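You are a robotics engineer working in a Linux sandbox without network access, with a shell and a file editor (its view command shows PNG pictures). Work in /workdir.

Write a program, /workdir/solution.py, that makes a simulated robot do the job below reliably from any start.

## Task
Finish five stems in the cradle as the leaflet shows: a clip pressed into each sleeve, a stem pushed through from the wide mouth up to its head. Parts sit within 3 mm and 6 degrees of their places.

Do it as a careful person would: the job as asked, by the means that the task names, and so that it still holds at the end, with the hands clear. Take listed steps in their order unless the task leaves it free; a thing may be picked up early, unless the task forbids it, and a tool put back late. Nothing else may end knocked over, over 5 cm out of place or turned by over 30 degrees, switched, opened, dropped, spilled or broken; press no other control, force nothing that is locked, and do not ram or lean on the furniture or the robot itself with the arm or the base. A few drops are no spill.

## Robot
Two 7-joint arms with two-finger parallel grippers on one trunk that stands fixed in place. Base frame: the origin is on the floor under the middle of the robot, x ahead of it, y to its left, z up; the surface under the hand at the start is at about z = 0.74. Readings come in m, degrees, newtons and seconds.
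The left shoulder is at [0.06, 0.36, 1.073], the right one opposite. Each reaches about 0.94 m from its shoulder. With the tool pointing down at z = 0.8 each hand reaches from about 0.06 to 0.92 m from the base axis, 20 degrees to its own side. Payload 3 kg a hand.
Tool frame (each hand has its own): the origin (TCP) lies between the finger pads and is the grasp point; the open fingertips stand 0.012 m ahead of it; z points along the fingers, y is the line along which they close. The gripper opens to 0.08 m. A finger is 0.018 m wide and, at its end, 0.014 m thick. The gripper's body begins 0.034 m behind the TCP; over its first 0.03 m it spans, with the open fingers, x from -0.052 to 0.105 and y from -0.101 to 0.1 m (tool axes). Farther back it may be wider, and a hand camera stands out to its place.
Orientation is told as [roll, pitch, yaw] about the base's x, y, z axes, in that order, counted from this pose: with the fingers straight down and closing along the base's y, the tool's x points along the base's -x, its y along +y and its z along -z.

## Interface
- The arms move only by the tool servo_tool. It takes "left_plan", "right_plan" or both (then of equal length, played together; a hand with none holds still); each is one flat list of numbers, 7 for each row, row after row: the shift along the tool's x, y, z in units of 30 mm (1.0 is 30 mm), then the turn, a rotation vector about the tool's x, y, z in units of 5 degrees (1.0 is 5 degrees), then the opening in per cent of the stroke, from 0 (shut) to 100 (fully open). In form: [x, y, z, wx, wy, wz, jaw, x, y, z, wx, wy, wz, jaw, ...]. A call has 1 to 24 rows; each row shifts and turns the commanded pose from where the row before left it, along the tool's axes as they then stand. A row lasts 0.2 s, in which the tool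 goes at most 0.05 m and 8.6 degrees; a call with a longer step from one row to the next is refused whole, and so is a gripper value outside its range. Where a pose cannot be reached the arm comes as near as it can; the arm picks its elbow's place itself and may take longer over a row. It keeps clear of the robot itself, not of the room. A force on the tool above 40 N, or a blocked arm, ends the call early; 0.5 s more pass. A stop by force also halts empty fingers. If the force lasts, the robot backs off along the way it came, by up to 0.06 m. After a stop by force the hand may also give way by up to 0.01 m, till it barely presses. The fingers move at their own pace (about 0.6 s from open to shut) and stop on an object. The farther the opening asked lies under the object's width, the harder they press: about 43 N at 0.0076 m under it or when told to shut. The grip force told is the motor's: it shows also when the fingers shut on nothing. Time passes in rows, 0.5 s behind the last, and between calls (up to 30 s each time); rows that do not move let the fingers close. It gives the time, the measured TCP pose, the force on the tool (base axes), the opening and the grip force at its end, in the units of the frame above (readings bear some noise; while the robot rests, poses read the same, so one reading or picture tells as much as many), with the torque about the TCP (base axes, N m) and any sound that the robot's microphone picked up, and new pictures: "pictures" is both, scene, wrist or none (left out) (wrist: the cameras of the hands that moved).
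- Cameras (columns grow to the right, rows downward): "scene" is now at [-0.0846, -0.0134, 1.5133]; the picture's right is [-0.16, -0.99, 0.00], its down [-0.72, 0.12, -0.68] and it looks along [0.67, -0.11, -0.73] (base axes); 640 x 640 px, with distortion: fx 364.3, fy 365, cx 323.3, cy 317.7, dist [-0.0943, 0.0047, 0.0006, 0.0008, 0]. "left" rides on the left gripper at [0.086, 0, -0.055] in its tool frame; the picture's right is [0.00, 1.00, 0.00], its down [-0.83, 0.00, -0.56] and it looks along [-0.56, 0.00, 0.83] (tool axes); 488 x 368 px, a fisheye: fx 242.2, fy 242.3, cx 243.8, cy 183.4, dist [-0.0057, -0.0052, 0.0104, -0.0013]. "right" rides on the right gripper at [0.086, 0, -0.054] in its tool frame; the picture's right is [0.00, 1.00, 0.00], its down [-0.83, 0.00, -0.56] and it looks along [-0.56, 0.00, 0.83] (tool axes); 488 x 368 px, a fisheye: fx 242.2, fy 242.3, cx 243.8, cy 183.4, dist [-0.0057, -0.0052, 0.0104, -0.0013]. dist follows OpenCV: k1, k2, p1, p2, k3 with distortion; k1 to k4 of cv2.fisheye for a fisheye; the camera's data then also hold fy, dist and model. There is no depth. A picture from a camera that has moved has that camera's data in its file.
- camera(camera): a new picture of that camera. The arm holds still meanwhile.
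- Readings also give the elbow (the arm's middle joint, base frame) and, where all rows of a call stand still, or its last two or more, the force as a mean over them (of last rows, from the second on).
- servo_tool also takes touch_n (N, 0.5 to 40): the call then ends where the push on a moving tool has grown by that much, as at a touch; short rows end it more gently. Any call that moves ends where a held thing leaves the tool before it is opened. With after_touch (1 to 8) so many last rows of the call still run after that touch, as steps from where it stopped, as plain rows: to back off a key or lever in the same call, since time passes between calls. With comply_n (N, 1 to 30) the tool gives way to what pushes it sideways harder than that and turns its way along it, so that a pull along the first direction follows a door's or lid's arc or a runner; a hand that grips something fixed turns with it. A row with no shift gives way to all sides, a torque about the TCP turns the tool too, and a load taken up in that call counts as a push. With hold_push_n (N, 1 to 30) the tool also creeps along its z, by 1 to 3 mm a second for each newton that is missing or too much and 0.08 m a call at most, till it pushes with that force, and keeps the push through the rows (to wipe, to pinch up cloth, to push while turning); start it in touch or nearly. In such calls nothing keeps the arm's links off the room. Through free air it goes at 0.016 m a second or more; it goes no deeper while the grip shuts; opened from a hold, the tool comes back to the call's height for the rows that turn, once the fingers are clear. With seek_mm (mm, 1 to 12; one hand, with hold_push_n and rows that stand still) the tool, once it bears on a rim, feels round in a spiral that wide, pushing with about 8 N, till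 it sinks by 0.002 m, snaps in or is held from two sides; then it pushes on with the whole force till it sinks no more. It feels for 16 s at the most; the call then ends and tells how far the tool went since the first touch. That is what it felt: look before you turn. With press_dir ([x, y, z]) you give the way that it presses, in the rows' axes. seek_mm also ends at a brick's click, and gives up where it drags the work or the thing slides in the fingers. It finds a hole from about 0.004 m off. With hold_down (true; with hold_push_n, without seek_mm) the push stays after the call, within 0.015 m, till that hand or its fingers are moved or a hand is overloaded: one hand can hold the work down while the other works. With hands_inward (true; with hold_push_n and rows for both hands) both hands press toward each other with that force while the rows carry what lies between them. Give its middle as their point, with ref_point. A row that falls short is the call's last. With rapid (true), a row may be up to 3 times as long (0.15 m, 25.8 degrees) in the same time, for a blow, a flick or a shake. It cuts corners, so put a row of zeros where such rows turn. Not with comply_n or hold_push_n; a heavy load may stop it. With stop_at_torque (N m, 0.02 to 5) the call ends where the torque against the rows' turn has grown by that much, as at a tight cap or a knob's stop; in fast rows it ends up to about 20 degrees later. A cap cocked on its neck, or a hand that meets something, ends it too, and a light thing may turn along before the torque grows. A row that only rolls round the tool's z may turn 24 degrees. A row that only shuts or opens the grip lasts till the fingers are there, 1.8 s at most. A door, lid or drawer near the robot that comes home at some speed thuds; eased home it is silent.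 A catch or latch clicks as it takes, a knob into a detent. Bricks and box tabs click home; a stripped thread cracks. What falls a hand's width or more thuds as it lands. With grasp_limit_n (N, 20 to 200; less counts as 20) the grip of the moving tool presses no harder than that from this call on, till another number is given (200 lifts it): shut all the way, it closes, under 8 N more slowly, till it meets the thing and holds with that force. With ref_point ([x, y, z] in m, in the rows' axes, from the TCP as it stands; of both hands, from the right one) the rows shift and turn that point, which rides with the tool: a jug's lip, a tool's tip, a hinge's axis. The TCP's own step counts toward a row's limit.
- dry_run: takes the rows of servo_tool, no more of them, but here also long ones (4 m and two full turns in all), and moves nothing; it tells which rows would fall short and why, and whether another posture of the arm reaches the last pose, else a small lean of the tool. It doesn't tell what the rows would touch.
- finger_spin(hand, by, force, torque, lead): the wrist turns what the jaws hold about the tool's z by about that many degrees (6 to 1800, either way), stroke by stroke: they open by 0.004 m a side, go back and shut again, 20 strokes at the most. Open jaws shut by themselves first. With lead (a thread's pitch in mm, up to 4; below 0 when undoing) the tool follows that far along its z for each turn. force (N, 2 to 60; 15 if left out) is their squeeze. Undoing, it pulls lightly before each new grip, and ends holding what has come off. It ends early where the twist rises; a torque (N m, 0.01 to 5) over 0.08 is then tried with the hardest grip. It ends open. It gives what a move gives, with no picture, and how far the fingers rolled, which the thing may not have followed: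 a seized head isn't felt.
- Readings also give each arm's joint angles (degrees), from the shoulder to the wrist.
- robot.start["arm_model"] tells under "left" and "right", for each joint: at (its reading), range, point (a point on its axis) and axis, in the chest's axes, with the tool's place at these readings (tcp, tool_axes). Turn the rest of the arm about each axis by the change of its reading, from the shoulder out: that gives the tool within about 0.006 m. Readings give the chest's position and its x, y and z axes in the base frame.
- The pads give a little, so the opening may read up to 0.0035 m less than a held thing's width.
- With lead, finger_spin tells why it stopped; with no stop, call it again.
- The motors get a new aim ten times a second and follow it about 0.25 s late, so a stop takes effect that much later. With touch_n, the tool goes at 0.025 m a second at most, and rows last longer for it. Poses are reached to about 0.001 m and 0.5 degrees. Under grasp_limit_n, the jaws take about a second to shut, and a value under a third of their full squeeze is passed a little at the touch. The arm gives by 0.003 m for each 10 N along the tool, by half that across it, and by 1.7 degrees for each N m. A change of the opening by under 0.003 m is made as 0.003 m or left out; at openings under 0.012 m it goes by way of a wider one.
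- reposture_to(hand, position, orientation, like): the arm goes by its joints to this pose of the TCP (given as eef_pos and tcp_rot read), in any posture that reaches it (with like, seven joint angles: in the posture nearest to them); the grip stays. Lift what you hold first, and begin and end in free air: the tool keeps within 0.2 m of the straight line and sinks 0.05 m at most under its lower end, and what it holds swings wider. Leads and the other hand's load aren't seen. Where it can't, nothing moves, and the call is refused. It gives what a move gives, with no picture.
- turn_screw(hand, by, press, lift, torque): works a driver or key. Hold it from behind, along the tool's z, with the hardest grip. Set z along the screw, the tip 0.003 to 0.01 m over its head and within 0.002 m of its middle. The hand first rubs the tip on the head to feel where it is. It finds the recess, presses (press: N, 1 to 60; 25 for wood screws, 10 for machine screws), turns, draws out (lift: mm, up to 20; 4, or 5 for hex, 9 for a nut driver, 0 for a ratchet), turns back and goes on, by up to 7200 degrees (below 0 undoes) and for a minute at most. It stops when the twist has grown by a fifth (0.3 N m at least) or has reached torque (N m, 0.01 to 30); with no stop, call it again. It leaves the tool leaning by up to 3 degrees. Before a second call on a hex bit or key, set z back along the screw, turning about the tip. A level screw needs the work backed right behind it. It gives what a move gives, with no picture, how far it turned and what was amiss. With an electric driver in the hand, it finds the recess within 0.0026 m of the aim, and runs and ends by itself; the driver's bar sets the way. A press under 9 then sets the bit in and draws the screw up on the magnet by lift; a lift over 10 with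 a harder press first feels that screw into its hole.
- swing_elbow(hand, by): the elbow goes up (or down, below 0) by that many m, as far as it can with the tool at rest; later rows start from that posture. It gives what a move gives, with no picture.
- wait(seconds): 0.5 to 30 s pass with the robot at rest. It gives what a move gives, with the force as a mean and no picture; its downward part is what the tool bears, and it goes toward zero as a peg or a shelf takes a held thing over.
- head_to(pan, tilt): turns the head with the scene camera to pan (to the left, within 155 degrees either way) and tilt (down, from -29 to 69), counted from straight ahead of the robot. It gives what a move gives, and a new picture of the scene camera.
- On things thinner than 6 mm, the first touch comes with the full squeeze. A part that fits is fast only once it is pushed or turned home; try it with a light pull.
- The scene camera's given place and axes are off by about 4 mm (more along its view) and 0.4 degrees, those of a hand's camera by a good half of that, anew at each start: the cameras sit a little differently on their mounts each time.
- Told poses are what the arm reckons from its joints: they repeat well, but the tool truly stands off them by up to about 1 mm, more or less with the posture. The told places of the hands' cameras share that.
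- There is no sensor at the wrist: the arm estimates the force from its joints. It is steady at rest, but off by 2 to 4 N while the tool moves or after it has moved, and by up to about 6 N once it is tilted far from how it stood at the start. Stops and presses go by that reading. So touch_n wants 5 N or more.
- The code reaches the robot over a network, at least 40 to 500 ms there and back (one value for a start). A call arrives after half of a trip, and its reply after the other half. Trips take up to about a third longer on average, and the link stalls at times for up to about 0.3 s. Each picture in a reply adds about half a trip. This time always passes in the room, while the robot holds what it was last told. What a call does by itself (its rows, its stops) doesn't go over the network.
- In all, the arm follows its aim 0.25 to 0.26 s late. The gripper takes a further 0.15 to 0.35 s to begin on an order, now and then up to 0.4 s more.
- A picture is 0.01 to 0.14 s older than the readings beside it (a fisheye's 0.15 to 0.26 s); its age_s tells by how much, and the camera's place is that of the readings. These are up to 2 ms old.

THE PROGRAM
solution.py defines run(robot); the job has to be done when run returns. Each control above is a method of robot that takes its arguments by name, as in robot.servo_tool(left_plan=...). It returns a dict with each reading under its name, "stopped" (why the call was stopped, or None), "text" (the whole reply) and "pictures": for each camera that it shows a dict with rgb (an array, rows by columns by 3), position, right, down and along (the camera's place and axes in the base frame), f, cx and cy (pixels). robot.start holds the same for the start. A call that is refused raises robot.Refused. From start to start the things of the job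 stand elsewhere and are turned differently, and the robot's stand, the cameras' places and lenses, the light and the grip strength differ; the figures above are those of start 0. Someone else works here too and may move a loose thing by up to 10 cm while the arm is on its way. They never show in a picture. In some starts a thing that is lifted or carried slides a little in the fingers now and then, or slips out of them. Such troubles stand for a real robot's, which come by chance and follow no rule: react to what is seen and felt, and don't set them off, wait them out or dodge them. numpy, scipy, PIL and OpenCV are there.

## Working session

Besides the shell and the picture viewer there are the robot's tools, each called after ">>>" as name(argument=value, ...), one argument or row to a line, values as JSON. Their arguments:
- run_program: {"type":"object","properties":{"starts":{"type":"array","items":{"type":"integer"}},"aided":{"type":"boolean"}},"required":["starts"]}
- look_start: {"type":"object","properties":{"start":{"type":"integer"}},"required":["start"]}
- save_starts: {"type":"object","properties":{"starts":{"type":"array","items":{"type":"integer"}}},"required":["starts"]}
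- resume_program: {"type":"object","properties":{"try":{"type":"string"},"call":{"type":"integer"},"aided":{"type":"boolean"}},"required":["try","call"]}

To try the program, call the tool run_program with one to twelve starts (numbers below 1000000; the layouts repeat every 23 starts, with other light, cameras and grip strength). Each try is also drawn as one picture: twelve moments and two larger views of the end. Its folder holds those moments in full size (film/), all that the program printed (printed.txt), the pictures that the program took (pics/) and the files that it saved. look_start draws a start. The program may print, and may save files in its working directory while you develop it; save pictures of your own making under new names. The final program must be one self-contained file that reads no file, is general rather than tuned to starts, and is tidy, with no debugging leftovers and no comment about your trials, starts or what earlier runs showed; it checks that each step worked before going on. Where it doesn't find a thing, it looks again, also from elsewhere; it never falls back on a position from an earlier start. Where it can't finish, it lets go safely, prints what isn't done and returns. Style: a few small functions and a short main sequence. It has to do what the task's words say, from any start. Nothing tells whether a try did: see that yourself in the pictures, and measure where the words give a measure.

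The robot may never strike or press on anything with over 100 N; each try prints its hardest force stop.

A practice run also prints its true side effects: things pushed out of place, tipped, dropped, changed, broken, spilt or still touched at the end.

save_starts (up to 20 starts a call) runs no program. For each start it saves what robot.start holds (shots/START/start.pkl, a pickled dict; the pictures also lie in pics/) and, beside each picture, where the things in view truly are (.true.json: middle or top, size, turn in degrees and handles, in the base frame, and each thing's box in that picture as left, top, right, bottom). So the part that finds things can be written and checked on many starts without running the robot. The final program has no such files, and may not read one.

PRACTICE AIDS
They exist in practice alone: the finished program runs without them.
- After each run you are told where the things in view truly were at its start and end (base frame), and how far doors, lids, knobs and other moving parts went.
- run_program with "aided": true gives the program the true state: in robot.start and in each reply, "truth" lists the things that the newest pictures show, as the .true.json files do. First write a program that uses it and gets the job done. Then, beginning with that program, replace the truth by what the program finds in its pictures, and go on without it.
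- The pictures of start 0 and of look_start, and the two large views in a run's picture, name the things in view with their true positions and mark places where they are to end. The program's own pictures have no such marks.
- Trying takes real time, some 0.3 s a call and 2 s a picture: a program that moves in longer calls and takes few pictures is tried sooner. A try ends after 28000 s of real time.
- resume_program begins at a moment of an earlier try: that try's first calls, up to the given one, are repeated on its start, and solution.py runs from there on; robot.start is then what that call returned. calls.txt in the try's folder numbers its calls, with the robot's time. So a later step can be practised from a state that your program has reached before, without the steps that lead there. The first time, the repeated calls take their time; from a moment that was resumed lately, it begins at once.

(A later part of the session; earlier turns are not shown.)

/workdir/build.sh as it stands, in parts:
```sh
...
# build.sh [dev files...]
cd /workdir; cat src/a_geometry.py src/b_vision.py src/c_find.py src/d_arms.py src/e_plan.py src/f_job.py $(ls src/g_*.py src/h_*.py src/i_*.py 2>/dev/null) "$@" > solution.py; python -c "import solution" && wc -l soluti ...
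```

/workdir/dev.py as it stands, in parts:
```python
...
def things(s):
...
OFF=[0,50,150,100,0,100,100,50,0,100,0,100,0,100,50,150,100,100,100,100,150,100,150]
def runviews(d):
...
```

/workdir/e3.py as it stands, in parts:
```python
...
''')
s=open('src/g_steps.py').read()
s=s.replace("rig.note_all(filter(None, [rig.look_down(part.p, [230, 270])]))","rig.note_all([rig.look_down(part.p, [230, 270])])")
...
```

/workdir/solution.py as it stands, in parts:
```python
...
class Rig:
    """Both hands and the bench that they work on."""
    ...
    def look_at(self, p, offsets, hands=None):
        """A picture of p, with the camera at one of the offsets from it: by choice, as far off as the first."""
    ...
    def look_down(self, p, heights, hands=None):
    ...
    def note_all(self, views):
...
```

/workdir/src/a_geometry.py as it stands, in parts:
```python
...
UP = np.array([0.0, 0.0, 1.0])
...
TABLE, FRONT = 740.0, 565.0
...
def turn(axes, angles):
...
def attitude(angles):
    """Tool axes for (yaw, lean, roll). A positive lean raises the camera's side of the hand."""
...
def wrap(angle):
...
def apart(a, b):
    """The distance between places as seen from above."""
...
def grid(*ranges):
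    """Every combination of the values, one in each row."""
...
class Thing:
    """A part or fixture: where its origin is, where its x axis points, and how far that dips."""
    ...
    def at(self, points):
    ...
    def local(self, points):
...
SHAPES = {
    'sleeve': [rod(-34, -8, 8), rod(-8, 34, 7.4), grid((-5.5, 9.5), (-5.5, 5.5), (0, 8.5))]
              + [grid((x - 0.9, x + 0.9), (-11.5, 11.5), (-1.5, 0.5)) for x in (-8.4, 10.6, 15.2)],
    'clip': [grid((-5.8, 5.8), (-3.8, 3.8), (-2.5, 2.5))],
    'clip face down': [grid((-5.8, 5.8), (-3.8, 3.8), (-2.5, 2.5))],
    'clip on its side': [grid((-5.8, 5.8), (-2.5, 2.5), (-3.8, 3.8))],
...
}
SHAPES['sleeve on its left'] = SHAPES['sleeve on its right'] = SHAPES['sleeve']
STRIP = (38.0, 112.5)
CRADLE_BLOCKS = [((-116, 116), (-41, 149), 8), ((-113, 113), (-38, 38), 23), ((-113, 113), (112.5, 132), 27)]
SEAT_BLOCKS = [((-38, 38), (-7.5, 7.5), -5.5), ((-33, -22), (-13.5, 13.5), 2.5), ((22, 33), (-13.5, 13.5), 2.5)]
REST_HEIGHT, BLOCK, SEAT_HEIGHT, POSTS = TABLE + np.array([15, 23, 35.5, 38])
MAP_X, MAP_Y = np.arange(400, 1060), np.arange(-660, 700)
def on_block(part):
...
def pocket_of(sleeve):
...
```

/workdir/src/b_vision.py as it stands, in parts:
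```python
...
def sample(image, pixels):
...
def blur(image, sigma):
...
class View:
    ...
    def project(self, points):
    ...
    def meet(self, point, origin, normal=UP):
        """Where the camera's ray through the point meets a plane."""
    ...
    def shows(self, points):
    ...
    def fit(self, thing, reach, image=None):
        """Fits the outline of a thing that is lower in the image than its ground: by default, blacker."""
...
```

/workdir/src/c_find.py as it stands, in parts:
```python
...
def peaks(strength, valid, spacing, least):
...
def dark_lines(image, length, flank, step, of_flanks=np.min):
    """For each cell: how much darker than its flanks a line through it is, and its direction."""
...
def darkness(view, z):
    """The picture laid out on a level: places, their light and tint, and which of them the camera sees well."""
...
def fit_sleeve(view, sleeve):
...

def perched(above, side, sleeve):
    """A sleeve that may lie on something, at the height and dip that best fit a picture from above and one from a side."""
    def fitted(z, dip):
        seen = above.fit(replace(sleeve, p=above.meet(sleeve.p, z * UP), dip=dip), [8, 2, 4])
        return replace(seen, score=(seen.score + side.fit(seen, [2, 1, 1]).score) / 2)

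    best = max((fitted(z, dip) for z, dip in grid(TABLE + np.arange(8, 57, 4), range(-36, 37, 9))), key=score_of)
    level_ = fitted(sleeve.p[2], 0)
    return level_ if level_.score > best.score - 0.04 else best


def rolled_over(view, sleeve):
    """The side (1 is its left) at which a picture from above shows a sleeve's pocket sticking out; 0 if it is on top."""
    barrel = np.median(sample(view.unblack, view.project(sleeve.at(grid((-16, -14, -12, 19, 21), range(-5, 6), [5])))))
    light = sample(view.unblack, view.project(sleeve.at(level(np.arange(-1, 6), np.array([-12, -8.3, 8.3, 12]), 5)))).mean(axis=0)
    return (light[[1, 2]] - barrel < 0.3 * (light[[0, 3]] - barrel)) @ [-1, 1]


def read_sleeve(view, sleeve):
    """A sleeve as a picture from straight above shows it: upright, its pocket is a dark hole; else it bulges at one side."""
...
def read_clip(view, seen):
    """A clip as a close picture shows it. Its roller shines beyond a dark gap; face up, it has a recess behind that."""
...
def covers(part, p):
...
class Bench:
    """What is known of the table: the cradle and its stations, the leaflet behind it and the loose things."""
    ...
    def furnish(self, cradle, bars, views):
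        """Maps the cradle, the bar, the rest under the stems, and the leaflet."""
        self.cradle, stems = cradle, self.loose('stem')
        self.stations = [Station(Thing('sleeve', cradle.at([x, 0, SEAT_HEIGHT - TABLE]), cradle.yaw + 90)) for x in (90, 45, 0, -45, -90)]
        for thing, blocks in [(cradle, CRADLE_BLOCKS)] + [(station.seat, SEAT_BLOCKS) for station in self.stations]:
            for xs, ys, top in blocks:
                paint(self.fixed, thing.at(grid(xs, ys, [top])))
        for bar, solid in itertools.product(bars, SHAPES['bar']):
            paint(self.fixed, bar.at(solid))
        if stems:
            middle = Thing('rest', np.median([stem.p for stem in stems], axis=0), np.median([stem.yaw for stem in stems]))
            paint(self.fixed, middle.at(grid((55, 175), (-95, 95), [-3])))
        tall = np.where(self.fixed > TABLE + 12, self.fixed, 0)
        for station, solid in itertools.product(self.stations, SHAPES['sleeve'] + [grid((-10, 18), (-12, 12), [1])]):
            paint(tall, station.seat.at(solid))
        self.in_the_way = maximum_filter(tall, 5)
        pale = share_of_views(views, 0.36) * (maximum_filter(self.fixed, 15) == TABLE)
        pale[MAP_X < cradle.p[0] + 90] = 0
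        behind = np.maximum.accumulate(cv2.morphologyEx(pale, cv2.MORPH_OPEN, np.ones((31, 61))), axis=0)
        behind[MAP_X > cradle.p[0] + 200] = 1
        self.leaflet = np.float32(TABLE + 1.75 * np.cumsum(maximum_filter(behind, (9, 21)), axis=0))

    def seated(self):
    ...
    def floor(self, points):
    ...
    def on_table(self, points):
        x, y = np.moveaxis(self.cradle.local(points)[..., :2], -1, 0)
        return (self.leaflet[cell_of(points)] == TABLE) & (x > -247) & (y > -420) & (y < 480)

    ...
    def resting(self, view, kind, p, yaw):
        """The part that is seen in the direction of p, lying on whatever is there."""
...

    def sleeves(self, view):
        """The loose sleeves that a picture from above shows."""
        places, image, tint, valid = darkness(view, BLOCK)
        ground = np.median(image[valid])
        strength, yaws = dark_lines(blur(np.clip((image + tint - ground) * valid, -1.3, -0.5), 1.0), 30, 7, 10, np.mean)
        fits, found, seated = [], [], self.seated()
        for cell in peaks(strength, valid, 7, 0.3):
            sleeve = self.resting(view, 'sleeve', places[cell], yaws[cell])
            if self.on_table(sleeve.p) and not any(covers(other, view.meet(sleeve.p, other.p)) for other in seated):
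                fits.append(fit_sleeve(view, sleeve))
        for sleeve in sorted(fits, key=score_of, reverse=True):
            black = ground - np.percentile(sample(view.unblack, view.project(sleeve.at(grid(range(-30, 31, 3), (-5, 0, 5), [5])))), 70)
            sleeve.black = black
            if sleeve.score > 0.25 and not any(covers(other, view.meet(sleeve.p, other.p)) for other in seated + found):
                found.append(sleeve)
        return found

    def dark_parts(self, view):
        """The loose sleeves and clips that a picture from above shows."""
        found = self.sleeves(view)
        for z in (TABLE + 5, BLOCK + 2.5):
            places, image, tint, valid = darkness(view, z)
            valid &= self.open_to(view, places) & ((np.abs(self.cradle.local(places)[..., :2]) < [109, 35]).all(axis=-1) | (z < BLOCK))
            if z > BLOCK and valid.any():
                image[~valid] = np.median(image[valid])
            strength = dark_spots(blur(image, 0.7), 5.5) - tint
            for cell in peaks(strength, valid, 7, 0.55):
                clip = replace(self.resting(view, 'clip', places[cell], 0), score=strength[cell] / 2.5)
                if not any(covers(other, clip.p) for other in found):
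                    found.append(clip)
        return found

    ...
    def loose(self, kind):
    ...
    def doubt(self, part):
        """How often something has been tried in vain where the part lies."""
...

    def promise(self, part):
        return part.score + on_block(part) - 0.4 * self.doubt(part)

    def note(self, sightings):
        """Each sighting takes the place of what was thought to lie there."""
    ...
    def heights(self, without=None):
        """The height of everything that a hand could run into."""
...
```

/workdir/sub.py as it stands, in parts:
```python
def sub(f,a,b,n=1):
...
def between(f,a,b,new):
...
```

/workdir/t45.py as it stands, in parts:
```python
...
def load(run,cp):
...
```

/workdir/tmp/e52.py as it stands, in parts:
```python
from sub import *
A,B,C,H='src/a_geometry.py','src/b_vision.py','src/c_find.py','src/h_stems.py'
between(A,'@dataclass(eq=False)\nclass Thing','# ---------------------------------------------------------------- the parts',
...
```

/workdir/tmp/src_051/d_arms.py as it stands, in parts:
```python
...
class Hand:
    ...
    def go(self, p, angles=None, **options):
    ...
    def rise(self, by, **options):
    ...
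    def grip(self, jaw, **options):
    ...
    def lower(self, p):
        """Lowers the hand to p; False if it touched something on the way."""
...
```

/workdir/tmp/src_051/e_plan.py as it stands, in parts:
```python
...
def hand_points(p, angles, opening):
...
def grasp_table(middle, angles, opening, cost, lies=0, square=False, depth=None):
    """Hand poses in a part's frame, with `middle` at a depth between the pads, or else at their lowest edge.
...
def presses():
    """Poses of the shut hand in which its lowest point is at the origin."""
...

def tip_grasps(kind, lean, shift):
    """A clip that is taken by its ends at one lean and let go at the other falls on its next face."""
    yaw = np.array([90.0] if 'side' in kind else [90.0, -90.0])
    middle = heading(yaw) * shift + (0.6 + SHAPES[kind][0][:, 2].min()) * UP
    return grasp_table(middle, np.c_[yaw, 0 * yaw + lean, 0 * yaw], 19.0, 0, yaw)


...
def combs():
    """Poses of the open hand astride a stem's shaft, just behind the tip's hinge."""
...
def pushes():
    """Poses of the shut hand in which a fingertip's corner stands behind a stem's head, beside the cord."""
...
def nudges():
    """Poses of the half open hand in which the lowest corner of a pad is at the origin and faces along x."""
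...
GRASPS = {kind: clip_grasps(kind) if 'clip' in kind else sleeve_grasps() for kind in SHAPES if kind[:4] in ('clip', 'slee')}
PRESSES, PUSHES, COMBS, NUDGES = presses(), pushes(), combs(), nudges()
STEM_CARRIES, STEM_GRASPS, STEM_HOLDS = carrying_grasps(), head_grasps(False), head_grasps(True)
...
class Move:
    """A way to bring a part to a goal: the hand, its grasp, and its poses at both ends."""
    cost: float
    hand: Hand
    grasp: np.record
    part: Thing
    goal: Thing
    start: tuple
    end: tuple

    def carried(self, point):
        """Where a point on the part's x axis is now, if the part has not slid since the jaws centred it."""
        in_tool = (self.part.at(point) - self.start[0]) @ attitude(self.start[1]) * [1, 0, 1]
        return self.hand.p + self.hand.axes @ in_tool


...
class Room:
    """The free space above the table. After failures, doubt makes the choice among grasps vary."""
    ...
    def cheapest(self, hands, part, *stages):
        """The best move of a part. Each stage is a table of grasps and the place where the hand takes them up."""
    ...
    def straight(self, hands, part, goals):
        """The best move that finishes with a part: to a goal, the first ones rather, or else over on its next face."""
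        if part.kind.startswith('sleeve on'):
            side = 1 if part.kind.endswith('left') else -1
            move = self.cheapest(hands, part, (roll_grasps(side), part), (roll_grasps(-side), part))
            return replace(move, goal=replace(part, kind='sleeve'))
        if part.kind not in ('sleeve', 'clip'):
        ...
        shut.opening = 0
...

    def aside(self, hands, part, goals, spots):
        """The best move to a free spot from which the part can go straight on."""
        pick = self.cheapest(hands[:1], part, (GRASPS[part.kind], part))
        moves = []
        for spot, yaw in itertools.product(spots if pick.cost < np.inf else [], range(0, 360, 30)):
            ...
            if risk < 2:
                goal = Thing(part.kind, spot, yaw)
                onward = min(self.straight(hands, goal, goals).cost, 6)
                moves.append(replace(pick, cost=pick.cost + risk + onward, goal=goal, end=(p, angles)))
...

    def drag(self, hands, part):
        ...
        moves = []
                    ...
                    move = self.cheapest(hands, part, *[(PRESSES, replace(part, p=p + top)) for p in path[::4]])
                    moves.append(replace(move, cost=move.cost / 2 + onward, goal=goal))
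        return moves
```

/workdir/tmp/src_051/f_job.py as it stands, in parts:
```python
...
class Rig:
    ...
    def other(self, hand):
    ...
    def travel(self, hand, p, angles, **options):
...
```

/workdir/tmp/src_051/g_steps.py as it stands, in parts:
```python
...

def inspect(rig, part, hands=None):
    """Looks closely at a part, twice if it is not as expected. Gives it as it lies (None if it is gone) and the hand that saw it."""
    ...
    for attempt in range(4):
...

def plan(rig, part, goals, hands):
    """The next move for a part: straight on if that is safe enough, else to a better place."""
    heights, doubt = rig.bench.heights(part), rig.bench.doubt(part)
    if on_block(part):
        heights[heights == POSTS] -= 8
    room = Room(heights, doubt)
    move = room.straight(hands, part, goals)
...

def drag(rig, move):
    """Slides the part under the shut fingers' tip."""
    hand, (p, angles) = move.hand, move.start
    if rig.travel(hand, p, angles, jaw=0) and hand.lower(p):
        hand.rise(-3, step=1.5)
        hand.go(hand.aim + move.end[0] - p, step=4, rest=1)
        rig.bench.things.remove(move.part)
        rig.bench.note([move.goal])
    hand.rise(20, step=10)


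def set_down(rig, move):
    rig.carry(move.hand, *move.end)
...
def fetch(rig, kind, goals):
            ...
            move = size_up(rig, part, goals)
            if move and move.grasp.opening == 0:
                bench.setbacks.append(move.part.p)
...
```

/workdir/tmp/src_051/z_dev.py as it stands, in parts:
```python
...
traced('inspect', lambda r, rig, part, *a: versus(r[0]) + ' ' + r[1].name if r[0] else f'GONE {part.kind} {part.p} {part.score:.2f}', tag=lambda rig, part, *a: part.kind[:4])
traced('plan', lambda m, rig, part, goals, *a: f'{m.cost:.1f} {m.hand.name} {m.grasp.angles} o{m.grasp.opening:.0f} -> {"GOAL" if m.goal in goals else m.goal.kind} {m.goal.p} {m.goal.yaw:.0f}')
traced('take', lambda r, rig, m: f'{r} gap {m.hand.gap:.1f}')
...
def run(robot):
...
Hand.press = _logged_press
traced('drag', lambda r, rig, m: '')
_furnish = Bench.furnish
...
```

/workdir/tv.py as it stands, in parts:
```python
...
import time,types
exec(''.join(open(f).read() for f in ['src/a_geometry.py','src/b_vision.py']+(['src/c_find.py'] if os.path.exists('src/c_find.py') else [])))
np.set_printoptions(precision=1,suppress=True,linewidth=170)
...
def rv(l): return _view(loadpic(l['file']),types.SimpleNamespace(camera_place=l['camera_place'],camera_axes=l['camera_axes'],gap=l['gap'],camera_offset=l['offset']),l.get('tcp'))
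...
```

```bash
cd /workdir; cat > tmp/e54.py <<'E'
from sub import *
B,C='src/b_vision.py','src/c_find.py'
between(C,'    def sleeves(self, view):','    def dark_parts','''    def sleeves(self, view):
        """The loose sleeves that a picture from above shows: the blacker one is, the less its outline has to fit."""
        places, image, tint, valid = darkness(view, BLOCK)
        ground, known, found = np.median(image[valid]), self.seated(), []
        strength, yaws = dark_lines(blur(np.clip((image + tint - ground) * valid, -1.3, -0.5), 1.0), 30, 7, 10, np.mean)

        def new(sleeve):
            return self.on_table(sleeve.p) and not any(covers(other, view.meet(sleeve.p, other.p)) for other in known + found)

        rough = [self.resting(view, 'sleeve', places[cell], yaws[cell]) for cell in peaks(strength, valid, 7, 0.3)]
        for sleeve in sorted([fit_sleeve(view, sleeve) for sleeve in rough if new(sleeve)], key=score_of, reverse=True):
            body = sample(view.unblack, view.project(sleeve.at(grid(range(-30, 31, 3), (-5, 0, 5), [5]))))
            if new(sleeve) and sleeve.score > max(0.25, 0.85 - (ground - np.percentile(body, 70)) / 2):
                found.append(sleeve)
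        return found

''')
sub(C,'(x > -247)','(x > -240)')
E
PYTHONPATH=. python tmp/e54.py; cat > t78.py <<'E'
from tv import *
from multiprocessing import Pool
import sys
def seat_of(B,t): return next((st for st in B.stations if np.linalg.norm(t.p-st.seat.p)<5),None)
def job(run):
    s=int(run.split('start')[1]); ls=runviews(run); c=Thing('cradle',np.array([770,-66.4+OFF[s%23],740.]),0)
    B=Bench(); B.furnish(c,[],[rv(l) for l in ls[:8]]); out=[]; groups={}
    for l in ls:
        if l['gap']<70: continue
        for t in l['truth']:
            if t['name']=='bare sleeve' and not seat_of(B,Thing('s',np.array(t['centre'])*1000,0)):
                groups.setdefault((tuple(np.round(np.array(t['centre'])*500).astype(int)*2),round(t['yaw']),t['tilt']),[]).append(l)
    n=0
    for (p,yaw,tilt),g in groups.items():
        t=Thing('sleeve',np.array(p,float),yaw); odd=p[2]>749.5
        if len(g)<2 or (not odd and n>=2): continue
        vs=[rv(l) for l in g[:60]]; ok=[(v,l) for v,l in zip(vs,g) if v.shows(t.at(grid((-36,0,36),(-12,12),[0]))).all()]
        ab=[(v,l) for v,l in ok if apart(v.place,t.p)<40]; sd=[(v,l) for v,l in ok if 55<abs(t.local(v.place)[1])<150 and abs(t.local(v.place)[0])<130]
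        if not ab or not sd:
            if odd: out.append(f'{p} {yaw} t{tilt} no pair {len(ab)} {len(sd)}')
            continue
        n+=not odd
        a,la=min(ab,key=lambda x:apart(x[0].place,t.p))
        for st in B.stations: st.sleeve=st.seat if any(tt['name']=='bare sleeve' and np.linalg.norm(np.array(tt['centre'])*1000-st.seat.p)<5 for tt in la['truth']) else None
        F=B.sleeves(a); f=min(F,key=lambda f:apart(f.p,t.p),default=None)
        if not f: out.append(f'{p} none'); continue
        for sv,l in sd[:2]:
            t0=time.time(); r=perched(a,sv,f)
            out.append(f"{la['call']}/{l['call']} {np.array(p)} y{yaw} t{tilt} first z{f.p[2]:.0f} s{f.score:.2f} -> err {r.p-t.p} yaw {wrap(r.yaw-yaw):.0f} dip {r.dip} s{r.score:.2f} side {t.local(sv.place).round()} {time.time()-t0:.1f}s")
    return run,out
with Pool(2) as P:
    for r,o in P.imap(job,sorted(sum([glob.glob('runs/'+a) for a in sys.argv[1:]],[]))): print(r,*o,sep='\n',flush=True)
E
time python t78.py '051*' | cut -c1-200
```

```text
runs/051_start11
49/18 [766 336 748] y-93 t0 first z748 s0.68 -> err [-1.   0.5 -0.1] yaw -0 dip 0 s0.69 side [ -46. -144.  221.] 8.7s
49/21 [766 336 748] y-93 t0 first z748 s0.68 -> err [-1.   0.5 -0.1] yaw -0 dip 0 s0.65 side [-57.  61. 222.] 9.7s
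190/46 [590 340 748] y36 t0 first z748 s0.72 -> err [-0.5  0.7 -0.1] yaw -1 dip 0 s0.67 side [-63. -85. 182.] 9.5s
190/161 [590 340 748] y36 t0 first z748 s0.72 -> err [-0.5  0.7 -0.1] yaw -1 dip 0 s0.64 side [  69. -146.  159.] 7.7s
runs/051_start12
86/18 [680 216 748] y-18 t0 first z748 s0.61 -> err [ 0.5  0.8 -0.1] yaw -1 dip 0 s0.69 side [-106.  148.  222.] 9.9s
86/27 [680 216 748] y-18 t0 first z748 s0.61 -> err [ 0.5  0.8 -0.1] yaw -1 dip 0 s0.65 side [-39. -61. 222.] 9.5s
109/21 [790 236 748] y11 t0 first z748 s0.66 -> err [ 0.9  0.6 -0.1] yaw 0 dip 0 s0.70 side [ 69. 144. 222.] 10.0s
109/24 [790 236 748] y11 t0 first z748 s0.66 -> err [ 0.9  0.6 -0.1] yaw 0 dip 0 s0.66 side [ 27. -72. 222.] 10.2s
103/109 [728  60 780] y-157 t0 first z775 s0.68 -> err [0.3 0.3 0. ] yaw -0 dip 0.0 s0.78 side [-125. -140.  128.] 5.4s
103/162 [728  60 780] y-157 t0 first z775 s0.68 -> err [0.3 0.3 0. ] yaw -0 dip 0.0 s0.74 side [  3. 134. 114.] 5.1s
318/208 [702 -54 776] y88 t120 first z771 s0.47 -> err [ 0.2  0.4 -0. ] yaw -180 dip 9.0 s0.48 side [-10. -69. 129.] 4.7s
318/264 [702 -54 776] y88 t120 first z771 s0.47 -> err [ 0.2  0.4 -0. ] yaw -180 dip 9.0 s0.50 side [-112.  -88.  154.] 7.3s
runs/051_start13
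70/24 [728 238 748] y-99 t0 first z748 s0.57 -> err [ 1.3 -0.3 -0.1] yaw 0 dip 0 s0.47 side [ 52. 112. 222.] 7.8s
70/27 [728 238 748] y-99 t0 first z748 s0.57 -> err [ 1.3 -0.3 -0.1] yaw 0 dip 0 s0.61 side [ 83. -91. 223.] 10.1s
96/18 [696 316 748] y-165 t0 first z748 s0.57 -> err [-0.7  1.4 -0.1] yaw 0 dip 0 s0.61 side [ 50. -90. 222.] 6.1s
96/27 [696 316 748] y-165 t0 first z748 s0.57 -> err [-0.7  1.4 -0.1] yaw 0 dip 0 s0.60 side [107. 123. 223.] 5.7s
238/64 [634 272 750] y179 t23 first z748 s0.51 -> err [-0.3 -0.3 -2.1] yaw 0 dip 0 s0.54 side [-61.  88. 180.] 4.5s
238/109 [634 272 750] y179 t23 first z748 s0.51 -> err [-0.3 -0.3 -2.1] yaw 0 dip 0 s0.57 side [-104.  115.  180.] 3.8s
runs/051_start18
62/21 [808 312 748] y1 t0 first z748 s0.69 -> err [-1.7  3.  -0.1] yaw 0 dip 0 s0.70 side [ 24.  77. 223.] 7.8s
62/24 [808 312 748] y1 t0 first z748 s0.69 -> err [-1.7  3.  -0.1] yaw 0 dip 0 s0.69 side [  20. -144.  223.] 8.1s
49/46 [588 360 748] y156 t0 first z748 s0.72 -> err [-1.   1.9 -0.1] yaw -0 dip 0 s0.73 side [-106.   75.  182.] 9.7s
(np.int64(772), np.int64(112), np.int64(756)) -30 t180 no pair 2 0
(np.int64(592), np.int64(-66), np.int64(752)) 151 t90 no pair 2 0
runs/051_start20
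36/18 [636 468 748] y158 t0 first z748 s0.75 -> err [-1.2  1.2 -0.1] yaw -0 dip 0 s0.73 side [-19.  77. 221.] 9.5s
91/72 [818 376 748] y160 t0 first z748 s0.72 -> err [-0.2  1.7 -0.1] yaw 0 dip 0 s0.68 side [ -5.  89. 160.] 5.2s
131/85 [722 164 756] y15 t0 first z756 s0.73 -> err [ 0.9  1.1 -0.1] yaw -0 dip 0 s0.67 side [ 113. -112.  150.] 8.3s
131/88 [722 164 756] y15 t0 first z756 s0.73 -> err [ 0.9  1.1 -0.1] yaw -0 dip 0 s0.64 side [  70. -100.  150.] 7.9s
156/141 [724 164 756] y15 t0 first z756 s0.67 -> err [-1.1  2.1 -0.1] yaw -0 dip 0 s0.69 side [-21.  92. 174.] 8.2s
156/144 [724 164 756] y15 t0 first z756 s0.67 -> err [-1.1  2.1 -0.1] yaw -0 dip 0 s0.64 side [ 112. -112.  149.] 4.8s
runs/051_start22
50/36 [616 360 748] y116 t0 first z748 s0.72 -> err [-0.2  0.6 -0.1] yaw -0 dip 0 s0.68 side [-41. -67. 159.] 8.7s
195/18 [708 422 748] y66 t0 first z748 s0.64 -> err [ 1.3  0.8 -0.1] yaw 1 dip 0 s0.67 side [-64.  63. 221.] 8.3s
195/21 [708 422 748] y66 t0 first z748 s0.64 -> err [ 1.3  0.8 -0.1] yaw 1 dip 0 s0.57 side [  20. -125.  222.] 8.3s
261/195 [726 304 764] y158 t0 first z748 s0.52 -> err [ 0.1 -1.2 -4. ] yaw -0 dip 0.0 s0.56 side [  57. -102.  142.] 4.3s
(np.int64(538), np.int64(-32), np.int64(752)) 90 t90 no pair 2 0
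(np.int64(732), np.int64(348), np.int64(752)) 167 t90 no pair 2 0
562/588 [726 140 772] y79 t68 first z756 s0.54 -> err [ 0.2 -0.1 -4.8] yaw 0 dip 27.0 s0.58 side [118.  80. 158.] 3.3s
562/668 [726 140 772] y79 t68 first z756 s0.54 -> err [ 0.2 -0.1 -4.8] yaw 0 dip 27.0 s0.59 side [-57. -71. 159.] 3.2s
real	2m21.902s
user	4m30.674s
sys	0m1.800s
```

```bash
cd /workdir; cat > tmp/e55.py <<'E'
from sub import *
A,C,E,G='src/a_geometry.py','src/c_find.py','src/e_plan.py','src/g_steps.py'
sub(A,"SHAPES['sleeve on its left'] = SHAPES['sleeve on its right'] = SHAPES['sleeve']","SHAPES['sleeve on its left'] = SHAPES['sleeve on its right'] = SHAPES['sleeve astray'] = SHAPES['sleeve']")
between(C,'def perched(','def rolled_over','''def perched(above, side, sleeve):
    """A sleeve that may lie on something, at the height and dip that best fit a picture from above and one from a side."""
    def fitted(z, dip):
        seen = above.fit(replace(sleeve, p=above.meet(sleeve.p, z * UP), dip=dip), [8, 2, 4])
        return replace(seen, score=(seen.score + side.fit(seen, [2, 1, 1]).score) / 2)

    flat = fitted(sleeve.p[2], 0)
    if flat.score < 0.62:
        best = max((fitted(z, dip) for z, dip in grid(TABLE + np.arange(8, 57, 4), range(-36, 37, 9))), key=score_of)
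        if best.score > flat.score + 0.04:
            return replace(best, kind='sleeve astray')
    return replace(flat, kind='sleeve astray') if on_block(flat) and flat.kind != 'sleeve' else flat


''')
sub(C,'''    def promise(self, part):
        return part.score + on_block(part) - 0.4 * self.doubt(part)
''','''    def on_uneven_ground(self, sleeve):
        return 'sleeve' in sleeve.kind and np.ptp(self.floor(sleeve.at(grid(range(-34, 35, 4), (-8, 8), [0])))) > 0

    def promise(self, part):
        return part.score + self.on_uneven_ground(part) - 0.4 * self.doubt(part)
''')
sub(E,'''        if part.kind.startswith('sleeve on'):
''','''        if part.kind == 'sleeve astray':
            return Move(np.inf, hands[0], None, part, part, None, None)
        if part.kind.startswith('sleeve on'):
''')
sub(E,'''        pick = self.cheapest(hands[:1], part, (GRASPS[part.kind], part))
''','''        grasps = GRASPS[part.kind]
        pick = self.cheapest(hands[:1], part, (grasps[(grasps.opening < 80) | (abs(part.dip) < 10)], part))
''')
sub(E,"goal = Thing(part.kind, spot, yaw)\n","goal = Thing(part.kind.removesuffix(' astray'), spot, yaw)\n")
between(G,'def inspect(','def plan(','''def sight_perch(rig, above, sleeve):
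    """Where it is in doubt whether a sleeve lies flat, the hand that saw it from above looks from a side, too."""
    if sleeve.score > 0.58 and not rig.bench.on_uneven_ground(sleeve) and not rig.bench.doubt(sleeve):
        return sleeve
    side = rig.look_at(sleeve.p, grid((0, -40, 40), (-90, 90), (150, 180)) @ turn('z', sleeve.yaw).T, [above.hand])
    return perched(above, side, sleeve) if side else sleeve


def inspect(rig, part, hands=None):
    """Looks closely at a part, twice if it is not as expected. Gives it as it lies (None if it is gone) and the hand that saw it."""
    bench, kind = rig.bench, part.kind.split()[0]
    for attempt in range(4):
        aside = np.random.uniform(-7, 7, 3) * min(bench.doubt(part) + attempt, 2)
        view = rig.look_down(part.p + aside, [80, 95, 110, 130, 160, 200] if kind == 'clip' else [160, 190, 230], hands)
        bench.things = [thing for thing in bench.things if thing is not part]
        near = [seen for seen in (bench.dark_parts(view) if view else []) if seen.kind == kind and apart(seen.p, part.p) < 45]
        if not near:
            break
        expected, seen = part, min(near, key=lambda seen: apart(seen.p, part.p) - 30 * seen.score)
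        part = read_clip(view, seen) if kind == 'clip' else read_sleeve(view, seen)
        as_expected = apart(part.p, expected.p) < 12 and part.kind in (kind, expected.kind)
        if as_expected and kind == 'sleeve':
            part = sight_perch(rig, view, part)
        if part.score < 0.3 and (as_expected or kind == 'clip'):
            break
        bench.note([part])
        if as_expected:
            return part, view.hand
    rig.note_all([rig.look_down(part.p, [230, 270])])
    return None, None


''')
E
PYTHONPATH=. python tmp/e55.py; ./build.sh src/z_dev.py; cat > t79.py <<'E'
import solution as S, numpy as np, types, pickle, sys, time
from solution import *
from multiprocessing import Pool
def mkrig(s=20,clips=0):
    st=pickle.load(open(f'shots/{s}/start.pkl','rb')); rig=Rig(types.SimpleNamespace(start=st)); OFF=[0,50,150,100,0,100,100,50,0,100,0,100,0,100,50,150,100,100,100,100,150,100,150]
    B=rig.bench; S.share_of_views=lambda v,w: np.zeros(B.fixed.shape,np.uint8)
    S._furnish(B,Thing('cradle',np.array([770,-66.4+OFF[s],740.]),0),[],[])
    B.leaflet=np.float32(TABLE+1.75*np.maximum(MAP_X-905,0)[:,None]+0*B.fixed)
    for k,x in enumerate(B.stations): x.sleeve=x.seat; x.clip=k<clips
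    return rig
def sample_clip(rig,rng):
    B=rig.bench
    while True:
        c=Thing(rng.choice(['clip','clip face down','clip on its side'],p=[.45,.4,.15]),B.cradle.at([rng.uniform(-110,110),rng.uniform(-35,35),23]),rng.uniform(-180,180))
        c.p[2]+=SHAPES[c.kind][0][:,2].max(); x,y,_=SHAPES[c.kind][0].max(axis=0)
        if (B.floor(c.at(grid(np.linspace(-x,x,7),np.linspace(-y,y,5),[0])))<=BLOCK).all(): return c
def job(k):
    rng=np.random.default_rng(k); rig=mkrig([20,0,5][k%3]); B=rig.bench; c=sample_clip(rig,rng); goals=[pocket_of(x.sleeve) for x in B.stations]
    l=B.cradle.local(c.p); out=f'{k} x{l[0]:.0f} d{(l[0]+22.5)%45-22.5:.0f} y{l[1]:.0f} yaw{c.yaw%180:.0f} {c.kind[5:]}:'; t0=time.time(); ok=False
    for step in range(4):
        B.things=[c]; m=plan(rig,c,goals,rig.hands)
        if m.cost==np.inf: out+=' INF'; break
        isdrag=m.grasp.dtype is PRESSES.dtype and getattr(m,'slides',m.grasp.opening==0)
        out+=f" {'drag' if isdrag else 'take'} {m.cost:.1f} {m.grasp.angles} o{m.grasp.opening:.0f}"+(f' by {(m.goal.p-c.p).round()}' if isdrag else '')
        if not isdrag: ok=True; break
        c=m.goal
    return ok,out+f' {time.time()-t0:.0f}s'
if __name__=='__main__':
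    with Pool(2) as P: R=P.map(job,range(int(sys.argv[1]),int(sys.argv[2])))
    print(sum(r[0] for r in R),len(R)); print(*[r[1] for r in R if not r[0] or len(sys.argv)>3],sep='\n')
E
sed -i 's/m.grasp.dtype is PRESSES.dtype and //' t79.py; time python t79.py 0 30 v
```

```text
1850 solution.py
8 30
0 x65 d20 y-19 yaw19 face down: INF 0s
1 x63 d18 y-14 yaw163 : INF 0s
2 x25 d-20 y23 yaw179 on its side: INF 1s
3 x-15 d-15 y-1 yaw58 : INF 1s
4 x-61 d-16 y2 yaw51 : INF 1s
5 x68 d-22 y1 yaw103 face down: INF 0s
6 x29 d-16 y12 yaw119 on its side: INF 1s
7 x64 d19 y9 yaw176 on its side: INF 0s
8 x107 d17 y-13 yaw104 : INF 0s
9 x21 d21 y-16 yaw61 face down: INF 0s
10 x-64 d-19 y23 yaw54 on its side: drag 10.9 [105.  30.   8.] o0 by [-13.  48. -15.] take 0.2 [-172.5   20.     0. ] o13 2s
11 x27 d-18 y-9 yaw4 on its side: INF 0s
12 x-66 d-21 y-26 yaw95 face down: drag 12.7 [-60.  10. -16.] o0 by [-25. -43. -23.] take 0.1 [-180.   20.    0.] o15 2s
13 x107 d17 y-15 yaw113 on its side: INF 0s
14 x16 d16 y17 yaw23 face down: INF 0s
15 x69 d-21 y-11 yaw16 face down: INF 0s
16 x67 d22 y-22 yaw70 : INF 0s
17 x-75 d15 y4 yaw133 face down: INF 1s
18 x16 d16 y-6 yaw71 face down: INF 0s
19 x25 d-20 y15 yaw43 : INF 0s
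20 x-109 d-19 y-12 yaw32 face down: take 6.3 [150.  20.   0.] o19 1s
21 x23 d-22 y15 yaw32 face down: INF 0s
22 x-66 d-21 y-29 yaw55 : drag 12.6 [-15.  10.  -8.] o0 by [-19. -72. -23.] take 1.5 [-90.  30.   0.] o19 1s
23 x-107 d-17 y23 yaw91 on its side: take 4.7 [-90.   0.   0.] o19 1s
24 x-21 d-21 y5 yaw2 : INF 1s
25 x-68 d22 y34 yaw103 : drag 6.7 [-150.   10.    8.] o0 by [  0.  35. -15.] take 1.3 [90. 25.  0.] o19 2s
26 x-71 d19 y0 yaw123 face down: INF 1s
27 x64 d19 y-34 yaw72 on its side: drag 11.7 [ 90. -15.  -8.] o0 by [-25. -43. -23.] take 1.4 [-82.5  20.    0. ] o19 1s
28 x63 d18 y-12 yaw115 face down: INF 0s
29 x-105 d-15 y-7 yaw137 : drag 7.4 [-45.   0.  -8.] o0 by [-9. 34.  0.] take 4.2 [15. 20.  0.] o17 4s
real	0m13.480s
user	0m24.870s
sys	0m0.443s
```

```bash
cd /workdir; cat > tmp/e56.py <<'E'
from sub import *
A,C,E,G,H='src/a_geometry.py','src/c_find.py','src/e_plan.py','src/g_steps.py','src/h_stems.py'
sub(A,"STRIP = (38.0, 112.5)\n","STRIP, SEAT_PITCH = (38.0, 112.5), 45\n")
sub(C,"cradle.at([x, 0, SEAT_HEIGHT - TABLE]), cradle.yaw + 90)) for x in (90, 45, 0, -45, -90)]","cradle.at([k * SEAT_PITCH, 0, SEAT_HEIGHT - TABLE]), cradle.yaw + 90))\n                         for k in (2, 1, 0, -1, -2)]")
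sub(E,'''def tip_grasps(kind, lean, shift):''','''def rakes():
    """Poses of the open hand with one fingertip edgewise at the origin, and the other one or two seats aside."""
    yaw, side, seats = grid((90, -90), (1, -1), (1, 2)).T
    middle = np.outer(side * seats * SEAT_PITCH / 2, [1, 0, 0])
    return grasp_table(middle, np.c_[yaw, 0 * yaw, 0 * yaw], seats * SEAT_PITCH - 14, side / 4, depth=12 + 0 * yaw)


def tip_grasps(kind, lean, shift):''')
sub(E,"PRESSES, PUSHES, COMBS, NUDGES = presses(), pushes(), combs(), nudges()","PRESSES, RAKES, PUSHES, COMBS, NUDGES = presses(), rakes(), pushes(), combs(), nudges()")
sub(E,'''    end: tuple

''','''    end: tuple
    slides: bool = False

''')
sub(E,"moves.append(replace(move, cost=move.cost / 2 + onward, goal=goal))\n        return moves\n",'''moves.append(replace(move, cost=move.cost / 2 + onward, goal=goal, slides=True))
        return moves

    def rake(self, hands, part, cradle):
        """A fingertip's stroke for a clip that lies between two seats: towards the middle of their gap, or else out along it."""
        x, y, z = cradle.local(part.p) + SHAPES[part.kind][0][:, 2].max() * UP
        off = x % SEAT_PITCH - SEAT_PITCH / 2
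        if abs(off) > 2 and abs(y) < 22:
            start, stroke = np.array([x - off + np.clip(off, -2.5, 2.5), np.clip(y, -12, 12), z]), [-np.clip(off, -5, 5), 0, 0]
        else:
            start, stroke = np.array([x - off, y, z]), [0, (52 if y > -20 else -52) - y, 0]
        ends = [replace(cradle, p=cradle.at(p)) for p in (start, start + stroke)]
        move = self.cheapest(hands, part, *[(RAKES, end) for end in ends])
        return replace(move, goal=replace(part, p=part.p + ends[1].p - ends[0].p), slides=True)
''')
sub(C,'''    def on_uneven_ground(self, sleeve):''','''    def in_a_gap(self, part):
        return 'clip' in part.kind and (np.abs(self.cradle.local(part.p)[:2]) < [2 * SEAT_PITCH, STRIP[0]]).all()

    def on_uneven_ground(self, sleeve):''')
sub(G,'''    heights, doubt = rig.bench.heights(part), rig.bench.doubt(part)
''','''    heights, doubt = rig.bench.heights(part), rig.bench.doubt(part)
    if rig.bench.in_a_gap(part):
        return Room(rig.bench.leaflet, doubt).rake(hands, part, rig.bench.cradle)
''')
between(G,'def drag(rig, move):','def set_down','''def drag(rig, move):
    """Slides the part under a fingertip."""
    hand, (p, angles) = move.hand, move.start
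    if rig.travel(hand, p, angles, jaw=move.grasp.opening) and hand.lower(p):
        hand.rise(-3, step=1.5)
        hand.go(hand.aim + move.end[0] - p, step=4, rest=1, touch_n=18)
        rig.bench.things.remove(move.part)
        rig.bench.note([move.goal])
    hand.rise(20, step=10)


''')
sub(G,"if move and move.grasp.opening == 0:","if move and move.slides:")
E
PYTHONPATH=. python tmp/e56.py; ./build.sh src/z_dev.py; sed -i "s/getattr(m,'slides',m.grasp.opening==0)/m.slides/; s/        c=m.goal/        c=m.goal; c.p[2]=B.floor(c.p)+SHAPES[c.kind][0][:,2].max()/; s/range(4)/range(6)/" t79.py; time python t79.py 0 24 v | cut -c1-250; ls runs/050_start0/cp* runs/051_start20/cp* runs/050_start19/cp* -v | tr '\n' ' '
```

```text
1876 solution.py
19 24
0 x65 d20 y-19 yaw19 face down: drag -0.2 [-90.  -0.  -0.] o76 by [2. 0. 0.] drag -0.2 [-90.  -0.  -0.] o76 by [ 0. 71.  0.] take 5.4 [75.  0.  0.] o50 0s
1 x63 d18 y-14 yaw163 : drag -0.2 [90.  0.  0.] o76 by [4. 0. 0.] INF 0s
2 x25 d-20 y23 yaw179 on its side: drag -0.2 [-90.  -0.  -0.] o31 by [ 0. 29.  0.] take 1.6 [-90.   0.   0.] o19 0s
3 x-15 d-15 y-1 yaw58 : drag -0.2 [-90.  -0.  -0.] o31 by [-5.  0.  0.] drag -0.2 [-90.  -0.  -0.] o31 by [-3.  0.  0.] drag -0.2 [-90.  -0.  -0.] o31 by [ 0. 53.  0.] take 3.4 [22.5 10.   0. ] o18 1s
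4 x-61 d-16 y2 yaw51 : drag -0.2 [-90.  -0.  -0.] o31 by [-5.  0.  0.] drag -0.2 [-90.  -0.  -0.] o31 by [ 0. 50.  0.] take 4.3 [-157.5    0.     0. ] o18 1s
5 x68 d-22 y1 yaw103 face down: INF 0s
6 x29 d-16 y12 yaw119 on its side: drag -0.2 [-90.  -0.  -0.] o31 by [-5.  0.  0.] drag -0.2 [-90.  -0.  -0.] o31 by [ 0. 40.  0.] take 2.7 [-15.   0.   0.] o15 0s
7 x64 d19 y9 yaw176 on its side: drag 0.3 [90.  0.  0.] o76 by [3. 0. 0.] INF 0s
8 x107 d17 y-13 yaw104 : INF 0s
9 x21 d21 y-16 yaw61 face down: drag -0.2 [-90.  -0.  -0.] o31 by [ 0. 68.  0.] take 2.7 [-165.    0.    0.] o17 0s
10 x-64 d-19 y23 yaw54 on its side: drag -0.2 [-90.  -0.  -0.] o31 by [ 0. 29.  0.] take 3.4 [22.5  0.   0. ] o16 1s
11 x27 d-18 y-9 yaw4 on its side: drag -0.2 [-90.  -0.  -0.] o31 by [-4.  0.  0.] drag -0.2 [-90.  -0.  -0.] o31 by [ 0. 61.  0.] take 1.8 [-97.5   0.    0. ] o19 0s
12 x-66 d-21 y-26 yaw95 face down: drag -0.2 [-90.  -0.  -0.] o31 by [  0. -26.   0.] take 2.1 [-180.    0.    0.] o15 1s
13 x107 d17 y-15 yaw113 on its side: INF 0s
14 x16 d16 y17 yaw23 face down: drag -0.2 [-90.  -0.  -0.] o31 by [5. 0. 0.] drag -0.2 [-90.  -0.  -0.] o31 by [ 0. 35.  0.] take 2.7 [75.  0.  0.] o20 1s
15 x69 d-21 y-11 yaw16 face down: drag -0.2 [-90.  -0.  -0.] o76 by [ 0. 63.  0.] take 5.7 [75.  0.  0.] o74 0s
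16 x67 d22 y-22 yaw70 : drag -0.2 [90.  0.  0.] o76 by [ -0. -30.   0.] take 7.0 [22.5  0.   0. ] o72 1s
17 x-75 d15 y4 yaw133 face down: drag -0.2 [-90.  -0.  -0.] o31 by [5. 0. 0.] drag -0.2 [-90.  -0.  -0.] o31 by [2. 0. 0.] drag -0.2 [-90.  -0.  -0.] o31 by [ 0. 48.  0.] take 4.2 [-22.5   0.    0. ] o18 1s
18 x16 d16 y-6 yaw71 face down: drag -0.2 [-90.  -0.  -0.] o31 by [5. 0. 0.] drag -0.2 [-90.  -0.  -0.] o31 by [ 0. 58.  0.] take 2.2 [-165.   10.    0.] o17 0s
19 x25 d-20 y15 yaw43 : drag -0.2 [90.  0.  0.] o31 by [-2.  0.  0.] drag -0.2 [90.  0.  0.] o76 by [ 0. 37.  0.] take 7.4 [ 37.5 -15.    0. ] o24 1s
20 x-109 d-19 y-12 yaw32 face down: take 6.3 [150.  20.   0.] o19 1s
21 x23 d-22 y15 yaw32 face down: drag -0.2 [-90.  -0.  -0.] o31 by [ 0. 37.  0.] take 3.4 [67.5 10.   0. ] o21 0s
22 x-66 d-21 y-29 yaw55 : drag -0.2 [-90.  -0.  -0.] o31 by [  0. -23.   0.] take 4.3 [22.5  0.   0. ] o18 1s
23 x-107 d-17 y23 yaw91 on its side: take 4.7 [-90.   0.   0.] o19 1s
runs/051_start20/cp_33.txt runs/051_start20/cp_50.txt runs/051_start20/cp_69.txt runs/051_start20/cp_88.txt runs/051_start20/cp_107.txt runs/051_start20/cp_128.txt runs/051_start20/cp_153.txt runs/051_start20/cp_190.txt runs/051_start20/cp_221.txt runs/051_start20/cp_266.txt runs/051_start20/cp_300.txt runs/051_start20/cp_328.txt runs/051_start20/cp_377.txt runs/051_start20/cp_433.txt runs/051_start20/cp_456.txt runs/051_start20/cp_492.txt runs/051_start20/cp_525.txt runs/051_start20/cp_1006.txt 
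real	0m8.972s
user	0m15.217s
sys	0m0.571s
ls: cannot access 'runs/050_start0/cp*': No such file or directory
ls: cannot access 'runs/050_start19/cp*': No such file or directory
```

```bash
cd /workdir; cat > tmp/e57.py <<'E'
from sub import *
A,C,E,G,H='src/a_geometry.py','src/c_find.py','src/e_plan.py','src/g_steps.py','src/h_stems.py'
between(E,'    yaw, side, seats = grid((90, -90), (1, -1), (1, 2)).T','def tip_grasps','''    yaw, lean, roll, seats = grid((90, -90), (0, 15, 30, 45, -15), (0, -5, 5), (-2, -1, 1, 2)).T
    table = grasp_table(np.zeros(3), np.c_[yaw, lean, roll], abs(seats) * SEAT_PITCH - 14, abs(lean) / 15 + abs(roll) / 2, depth=12 + 0 * yaw)
    aside = attitude(table.angles)[..., 1] * seats[:, None] * SEAT_PITCH / 2
    table.tcp += aside + attitude(table.angles)[..., 0] * 8.7 * np.sign(lean)[:, None]
    return table[aside[:, 2] > -0.1]


''')
sub(E,'''        off = x % SEAT_PITCH - SEAT_PITCH / 2
''','''        off = max(x % SEAT_PITCH - SEAT_PITCH / 2, x - 111)
''')
sub(C,"(np.abs(self.cradle.local(part.p)[:2]) < [2 * SEAT_PITCH, STRIP[0]]).all()","(np.abs(self.cradle.local(part.p)[:2] - [11, 0]) < [101, STRIP[0]]).all()")
E
PYTHONPATH=. python tmp/e57.py; ./build.sh src/z_dev.py; python t79.py 0 60 v | cut -c1-250 | grep -E "^[0-9]+ [0-9]|INF|x10|x11|x6[0-9]" | head -24; python - <<'E'
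from solution import *
for g in RAKES[::7][:6]:
    P=hand_points(g.tcp,g.angles,g.opening); low=P[P[:,2]<P[:,2].min()+0.7]; print(g.angles,g.opening,low.min(0),low.max(0))
E
```

```text
1878 solution.py
55 60
0 x65 d20 y-19 yaw19 face down: drag 0.0 [-90.   0.   0.] o76 by [2. 0. 0.] drag 0.0 [-90.   0.   0.] o76 by [ 0. 71.  0.] take 5.4 [75.  0.  0.] o50 0s
1 x63 d18 y-14 yaw163 : drag 0.0 [90.  0.  0.] o76 by [4. 0. 0.] drag 1.5 [ 90. -15.   0.] o76 by [ 0. 66.  0.] drag 4.9 [-180.   30.    0.] o0 by [-25.  25.   0.] take 0.5 [-180.   20.    0.] o15 2s
5 x68 d-22 y1 yaw103 face down: drag 1.0 [-90. -15.   0.] o76 by [ 0. 51.  0.] drag 2.8 [ 75. -15.   0.] o0 by [ 5. 19.  0.] take 0.5 [-90.  20.   0.] o19 1s
7 x64 d19 y9 yaw176 on its side: drag 0.5 [90.  0.  0.] o76 by [3. 0. 0.] drag 1.4 [ 90. -15.   0.] o76 by [ 0. 43.  0.] drag 4.1 [-15.  30.   0.] o0 by [-25.  25.   0.] take 0.5 [ 0. 20.  0.] o12 1s
8 x107 d17 y-13 yaw104 : INF 0s
13 x107 d17 y-15 yaw113 on its side: INF 0s
15 x69 d-21 y-11 yaw16 face down: drag 0.0 [-90.   0.   0.] o76 by [ 0. 63.  0.] take 5.7 [75.  0.  0.] o74 0s
16 x67 d22 y-22 yaw70 : drag 0.0 [90.  0.  0.] o76 by [ -0. -30.   0.] take 7.0 [22.5  0.   0. ] o72 1s
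27 x64 d19 y-34 yaw72 on its side: drag 1.0 [-90. -15.   0.] o76 by [  0. -18.   0.] drag 7.6 [-60.  30.   0.] o0 by [   0. -100.    0.] take 0.1 [-90.  20.   0.] o19 1s
28 x63 d18 y-12 yaw115 face down: drag 0.0 [90.  0.  0.] o76 by [5. 0. 0.] drag 1.5 [ 90. -15.   0.] o76 by [ 0. 64.  0.] drag 6.0 [45. 30.  0.] o0 by [-43.  25.   0.] take 1.1 [82.5 20.   0. ] o19 1s
29 x-105 d-15 y-7 yaw137 : drag 7.4 [-45.   0.  -8.] o0 by [-9. 34.  0.] INF 5s
33 x-105 d-15 y2 yaw156 face down: drag 6.1 [45. 10.  0.] o0 by [-10. -17.   0.] INF 4s
39 x64 d19 y-24 yaw82 face down: drag 1.0 [-90. -15.   0.] o76 by [  0. -28.   0.] drag 7.9 [-75.  30.   0.] o0 by [   0. -100.    0.] take 0.1 [-90.  20.   0.] o19 1s
46 x108 d18 y-0 yaw79 face down: INF 0s
[90.  0.  0.] 76.0 [-7.  -8.7  0. ] [97.   8.7  0. ]
[90.  0.  5.] 76.0 [-0.4 -8.7 -0.6] [7.  8.7 0. ]
[90. 15.  5.] 31.0 [ 2.8  0.  -0.6] [ 7.   0.  -0.2]
[90. 30. -5.] 31.0 [-7.   0.  -0.6] [-2.8  0.  -0.2]
[90. 45. -5.] 76.0 [-7.   0.  -0.6] [0.4 0.  0. ]
[ 90. -15.   0.] 76.0 [-97.  -0.   0.] [7. 0. 0.]
```

```bash
cd /workdir; cat > tmp/x_chaos2.py <<'E'
CHAOS = dict(sleeve=3, clip=3, rng=np.random.default_rng(), last=0)
_carry = Rig.carry
def _chaos_carry(self, hand, p, angles):
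    rng, kind, B = CHAOS['rng'], 'clip' if hand.gap < 13 else 'sleeve', self.bench
    CHAOS['last'] += 1
    onto = p[2] > 770
    if CHAOS[kind] > 0 and onto and CHAOS['last'] > 1 and (kind == 'clip' or any(s.sleeve for s in B.stations)):
        CHAOS[kind] -= 1; CHAOS['last'] = 0
        if kind == 'clip': q, spin = B.cradle.at([rng.choice([-67.5, -22.5, 22.5, 67.5]) + rng.uniform(-4, 4), rng.uniform(-20, 20), 0]), 0
        else:
            other = B.loose('sleeve')
            if other and rng.random() < 0.3: q, spin = other[0].p + rng.uniform(-12, 12, 3), rng.uniform(-20, 20)
            else: q, spin = B.cradle.at([rng.uniform(-90, 60), rng.choice([rng.uniform(-20, 60), rng.uniform(100, 150)]), 0]), rng.uniform(-40, 40)
        self.travel(hand, np.r_[q[:2], 790], angles + [spin, 0, 0]); hand.rise(-12); hand.grip(80 if kind == 'sleeve' else 20); hand.rise(15)
        note('## CHAOS drop', kind, hand.p); raise Mishap
    return _carry(self, hand, p, angles)
Rig.carry = _chaos_carry
_missing2 = missing
def missing(bench):
    return {k: v for k, v in _missing2(bench).items() if k != 'stem'}
E
sed -i "s/^traced('drag'/traced('sight_perch', lambda r, rig, v, s: versus(r) + f' dip {r.dip} from s{s.score:.2f}')\ntraced('drag'/" src/z_dev.py; sed -i "s/f'{m.cost:.1f} {m.hand.name} {m.grasp.angles} o{m.grasp.opening:.0f} ->/f'{m.cost:.1f} {m.hand.name} {m.grasp is not None and (m.grasp.angles, round(m.grasp.opening))} ->/" src/z_dev.py; ./build.sh src/z_dev.py tmp/x_chaos2.py
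```

```text
1899 solution.py
```

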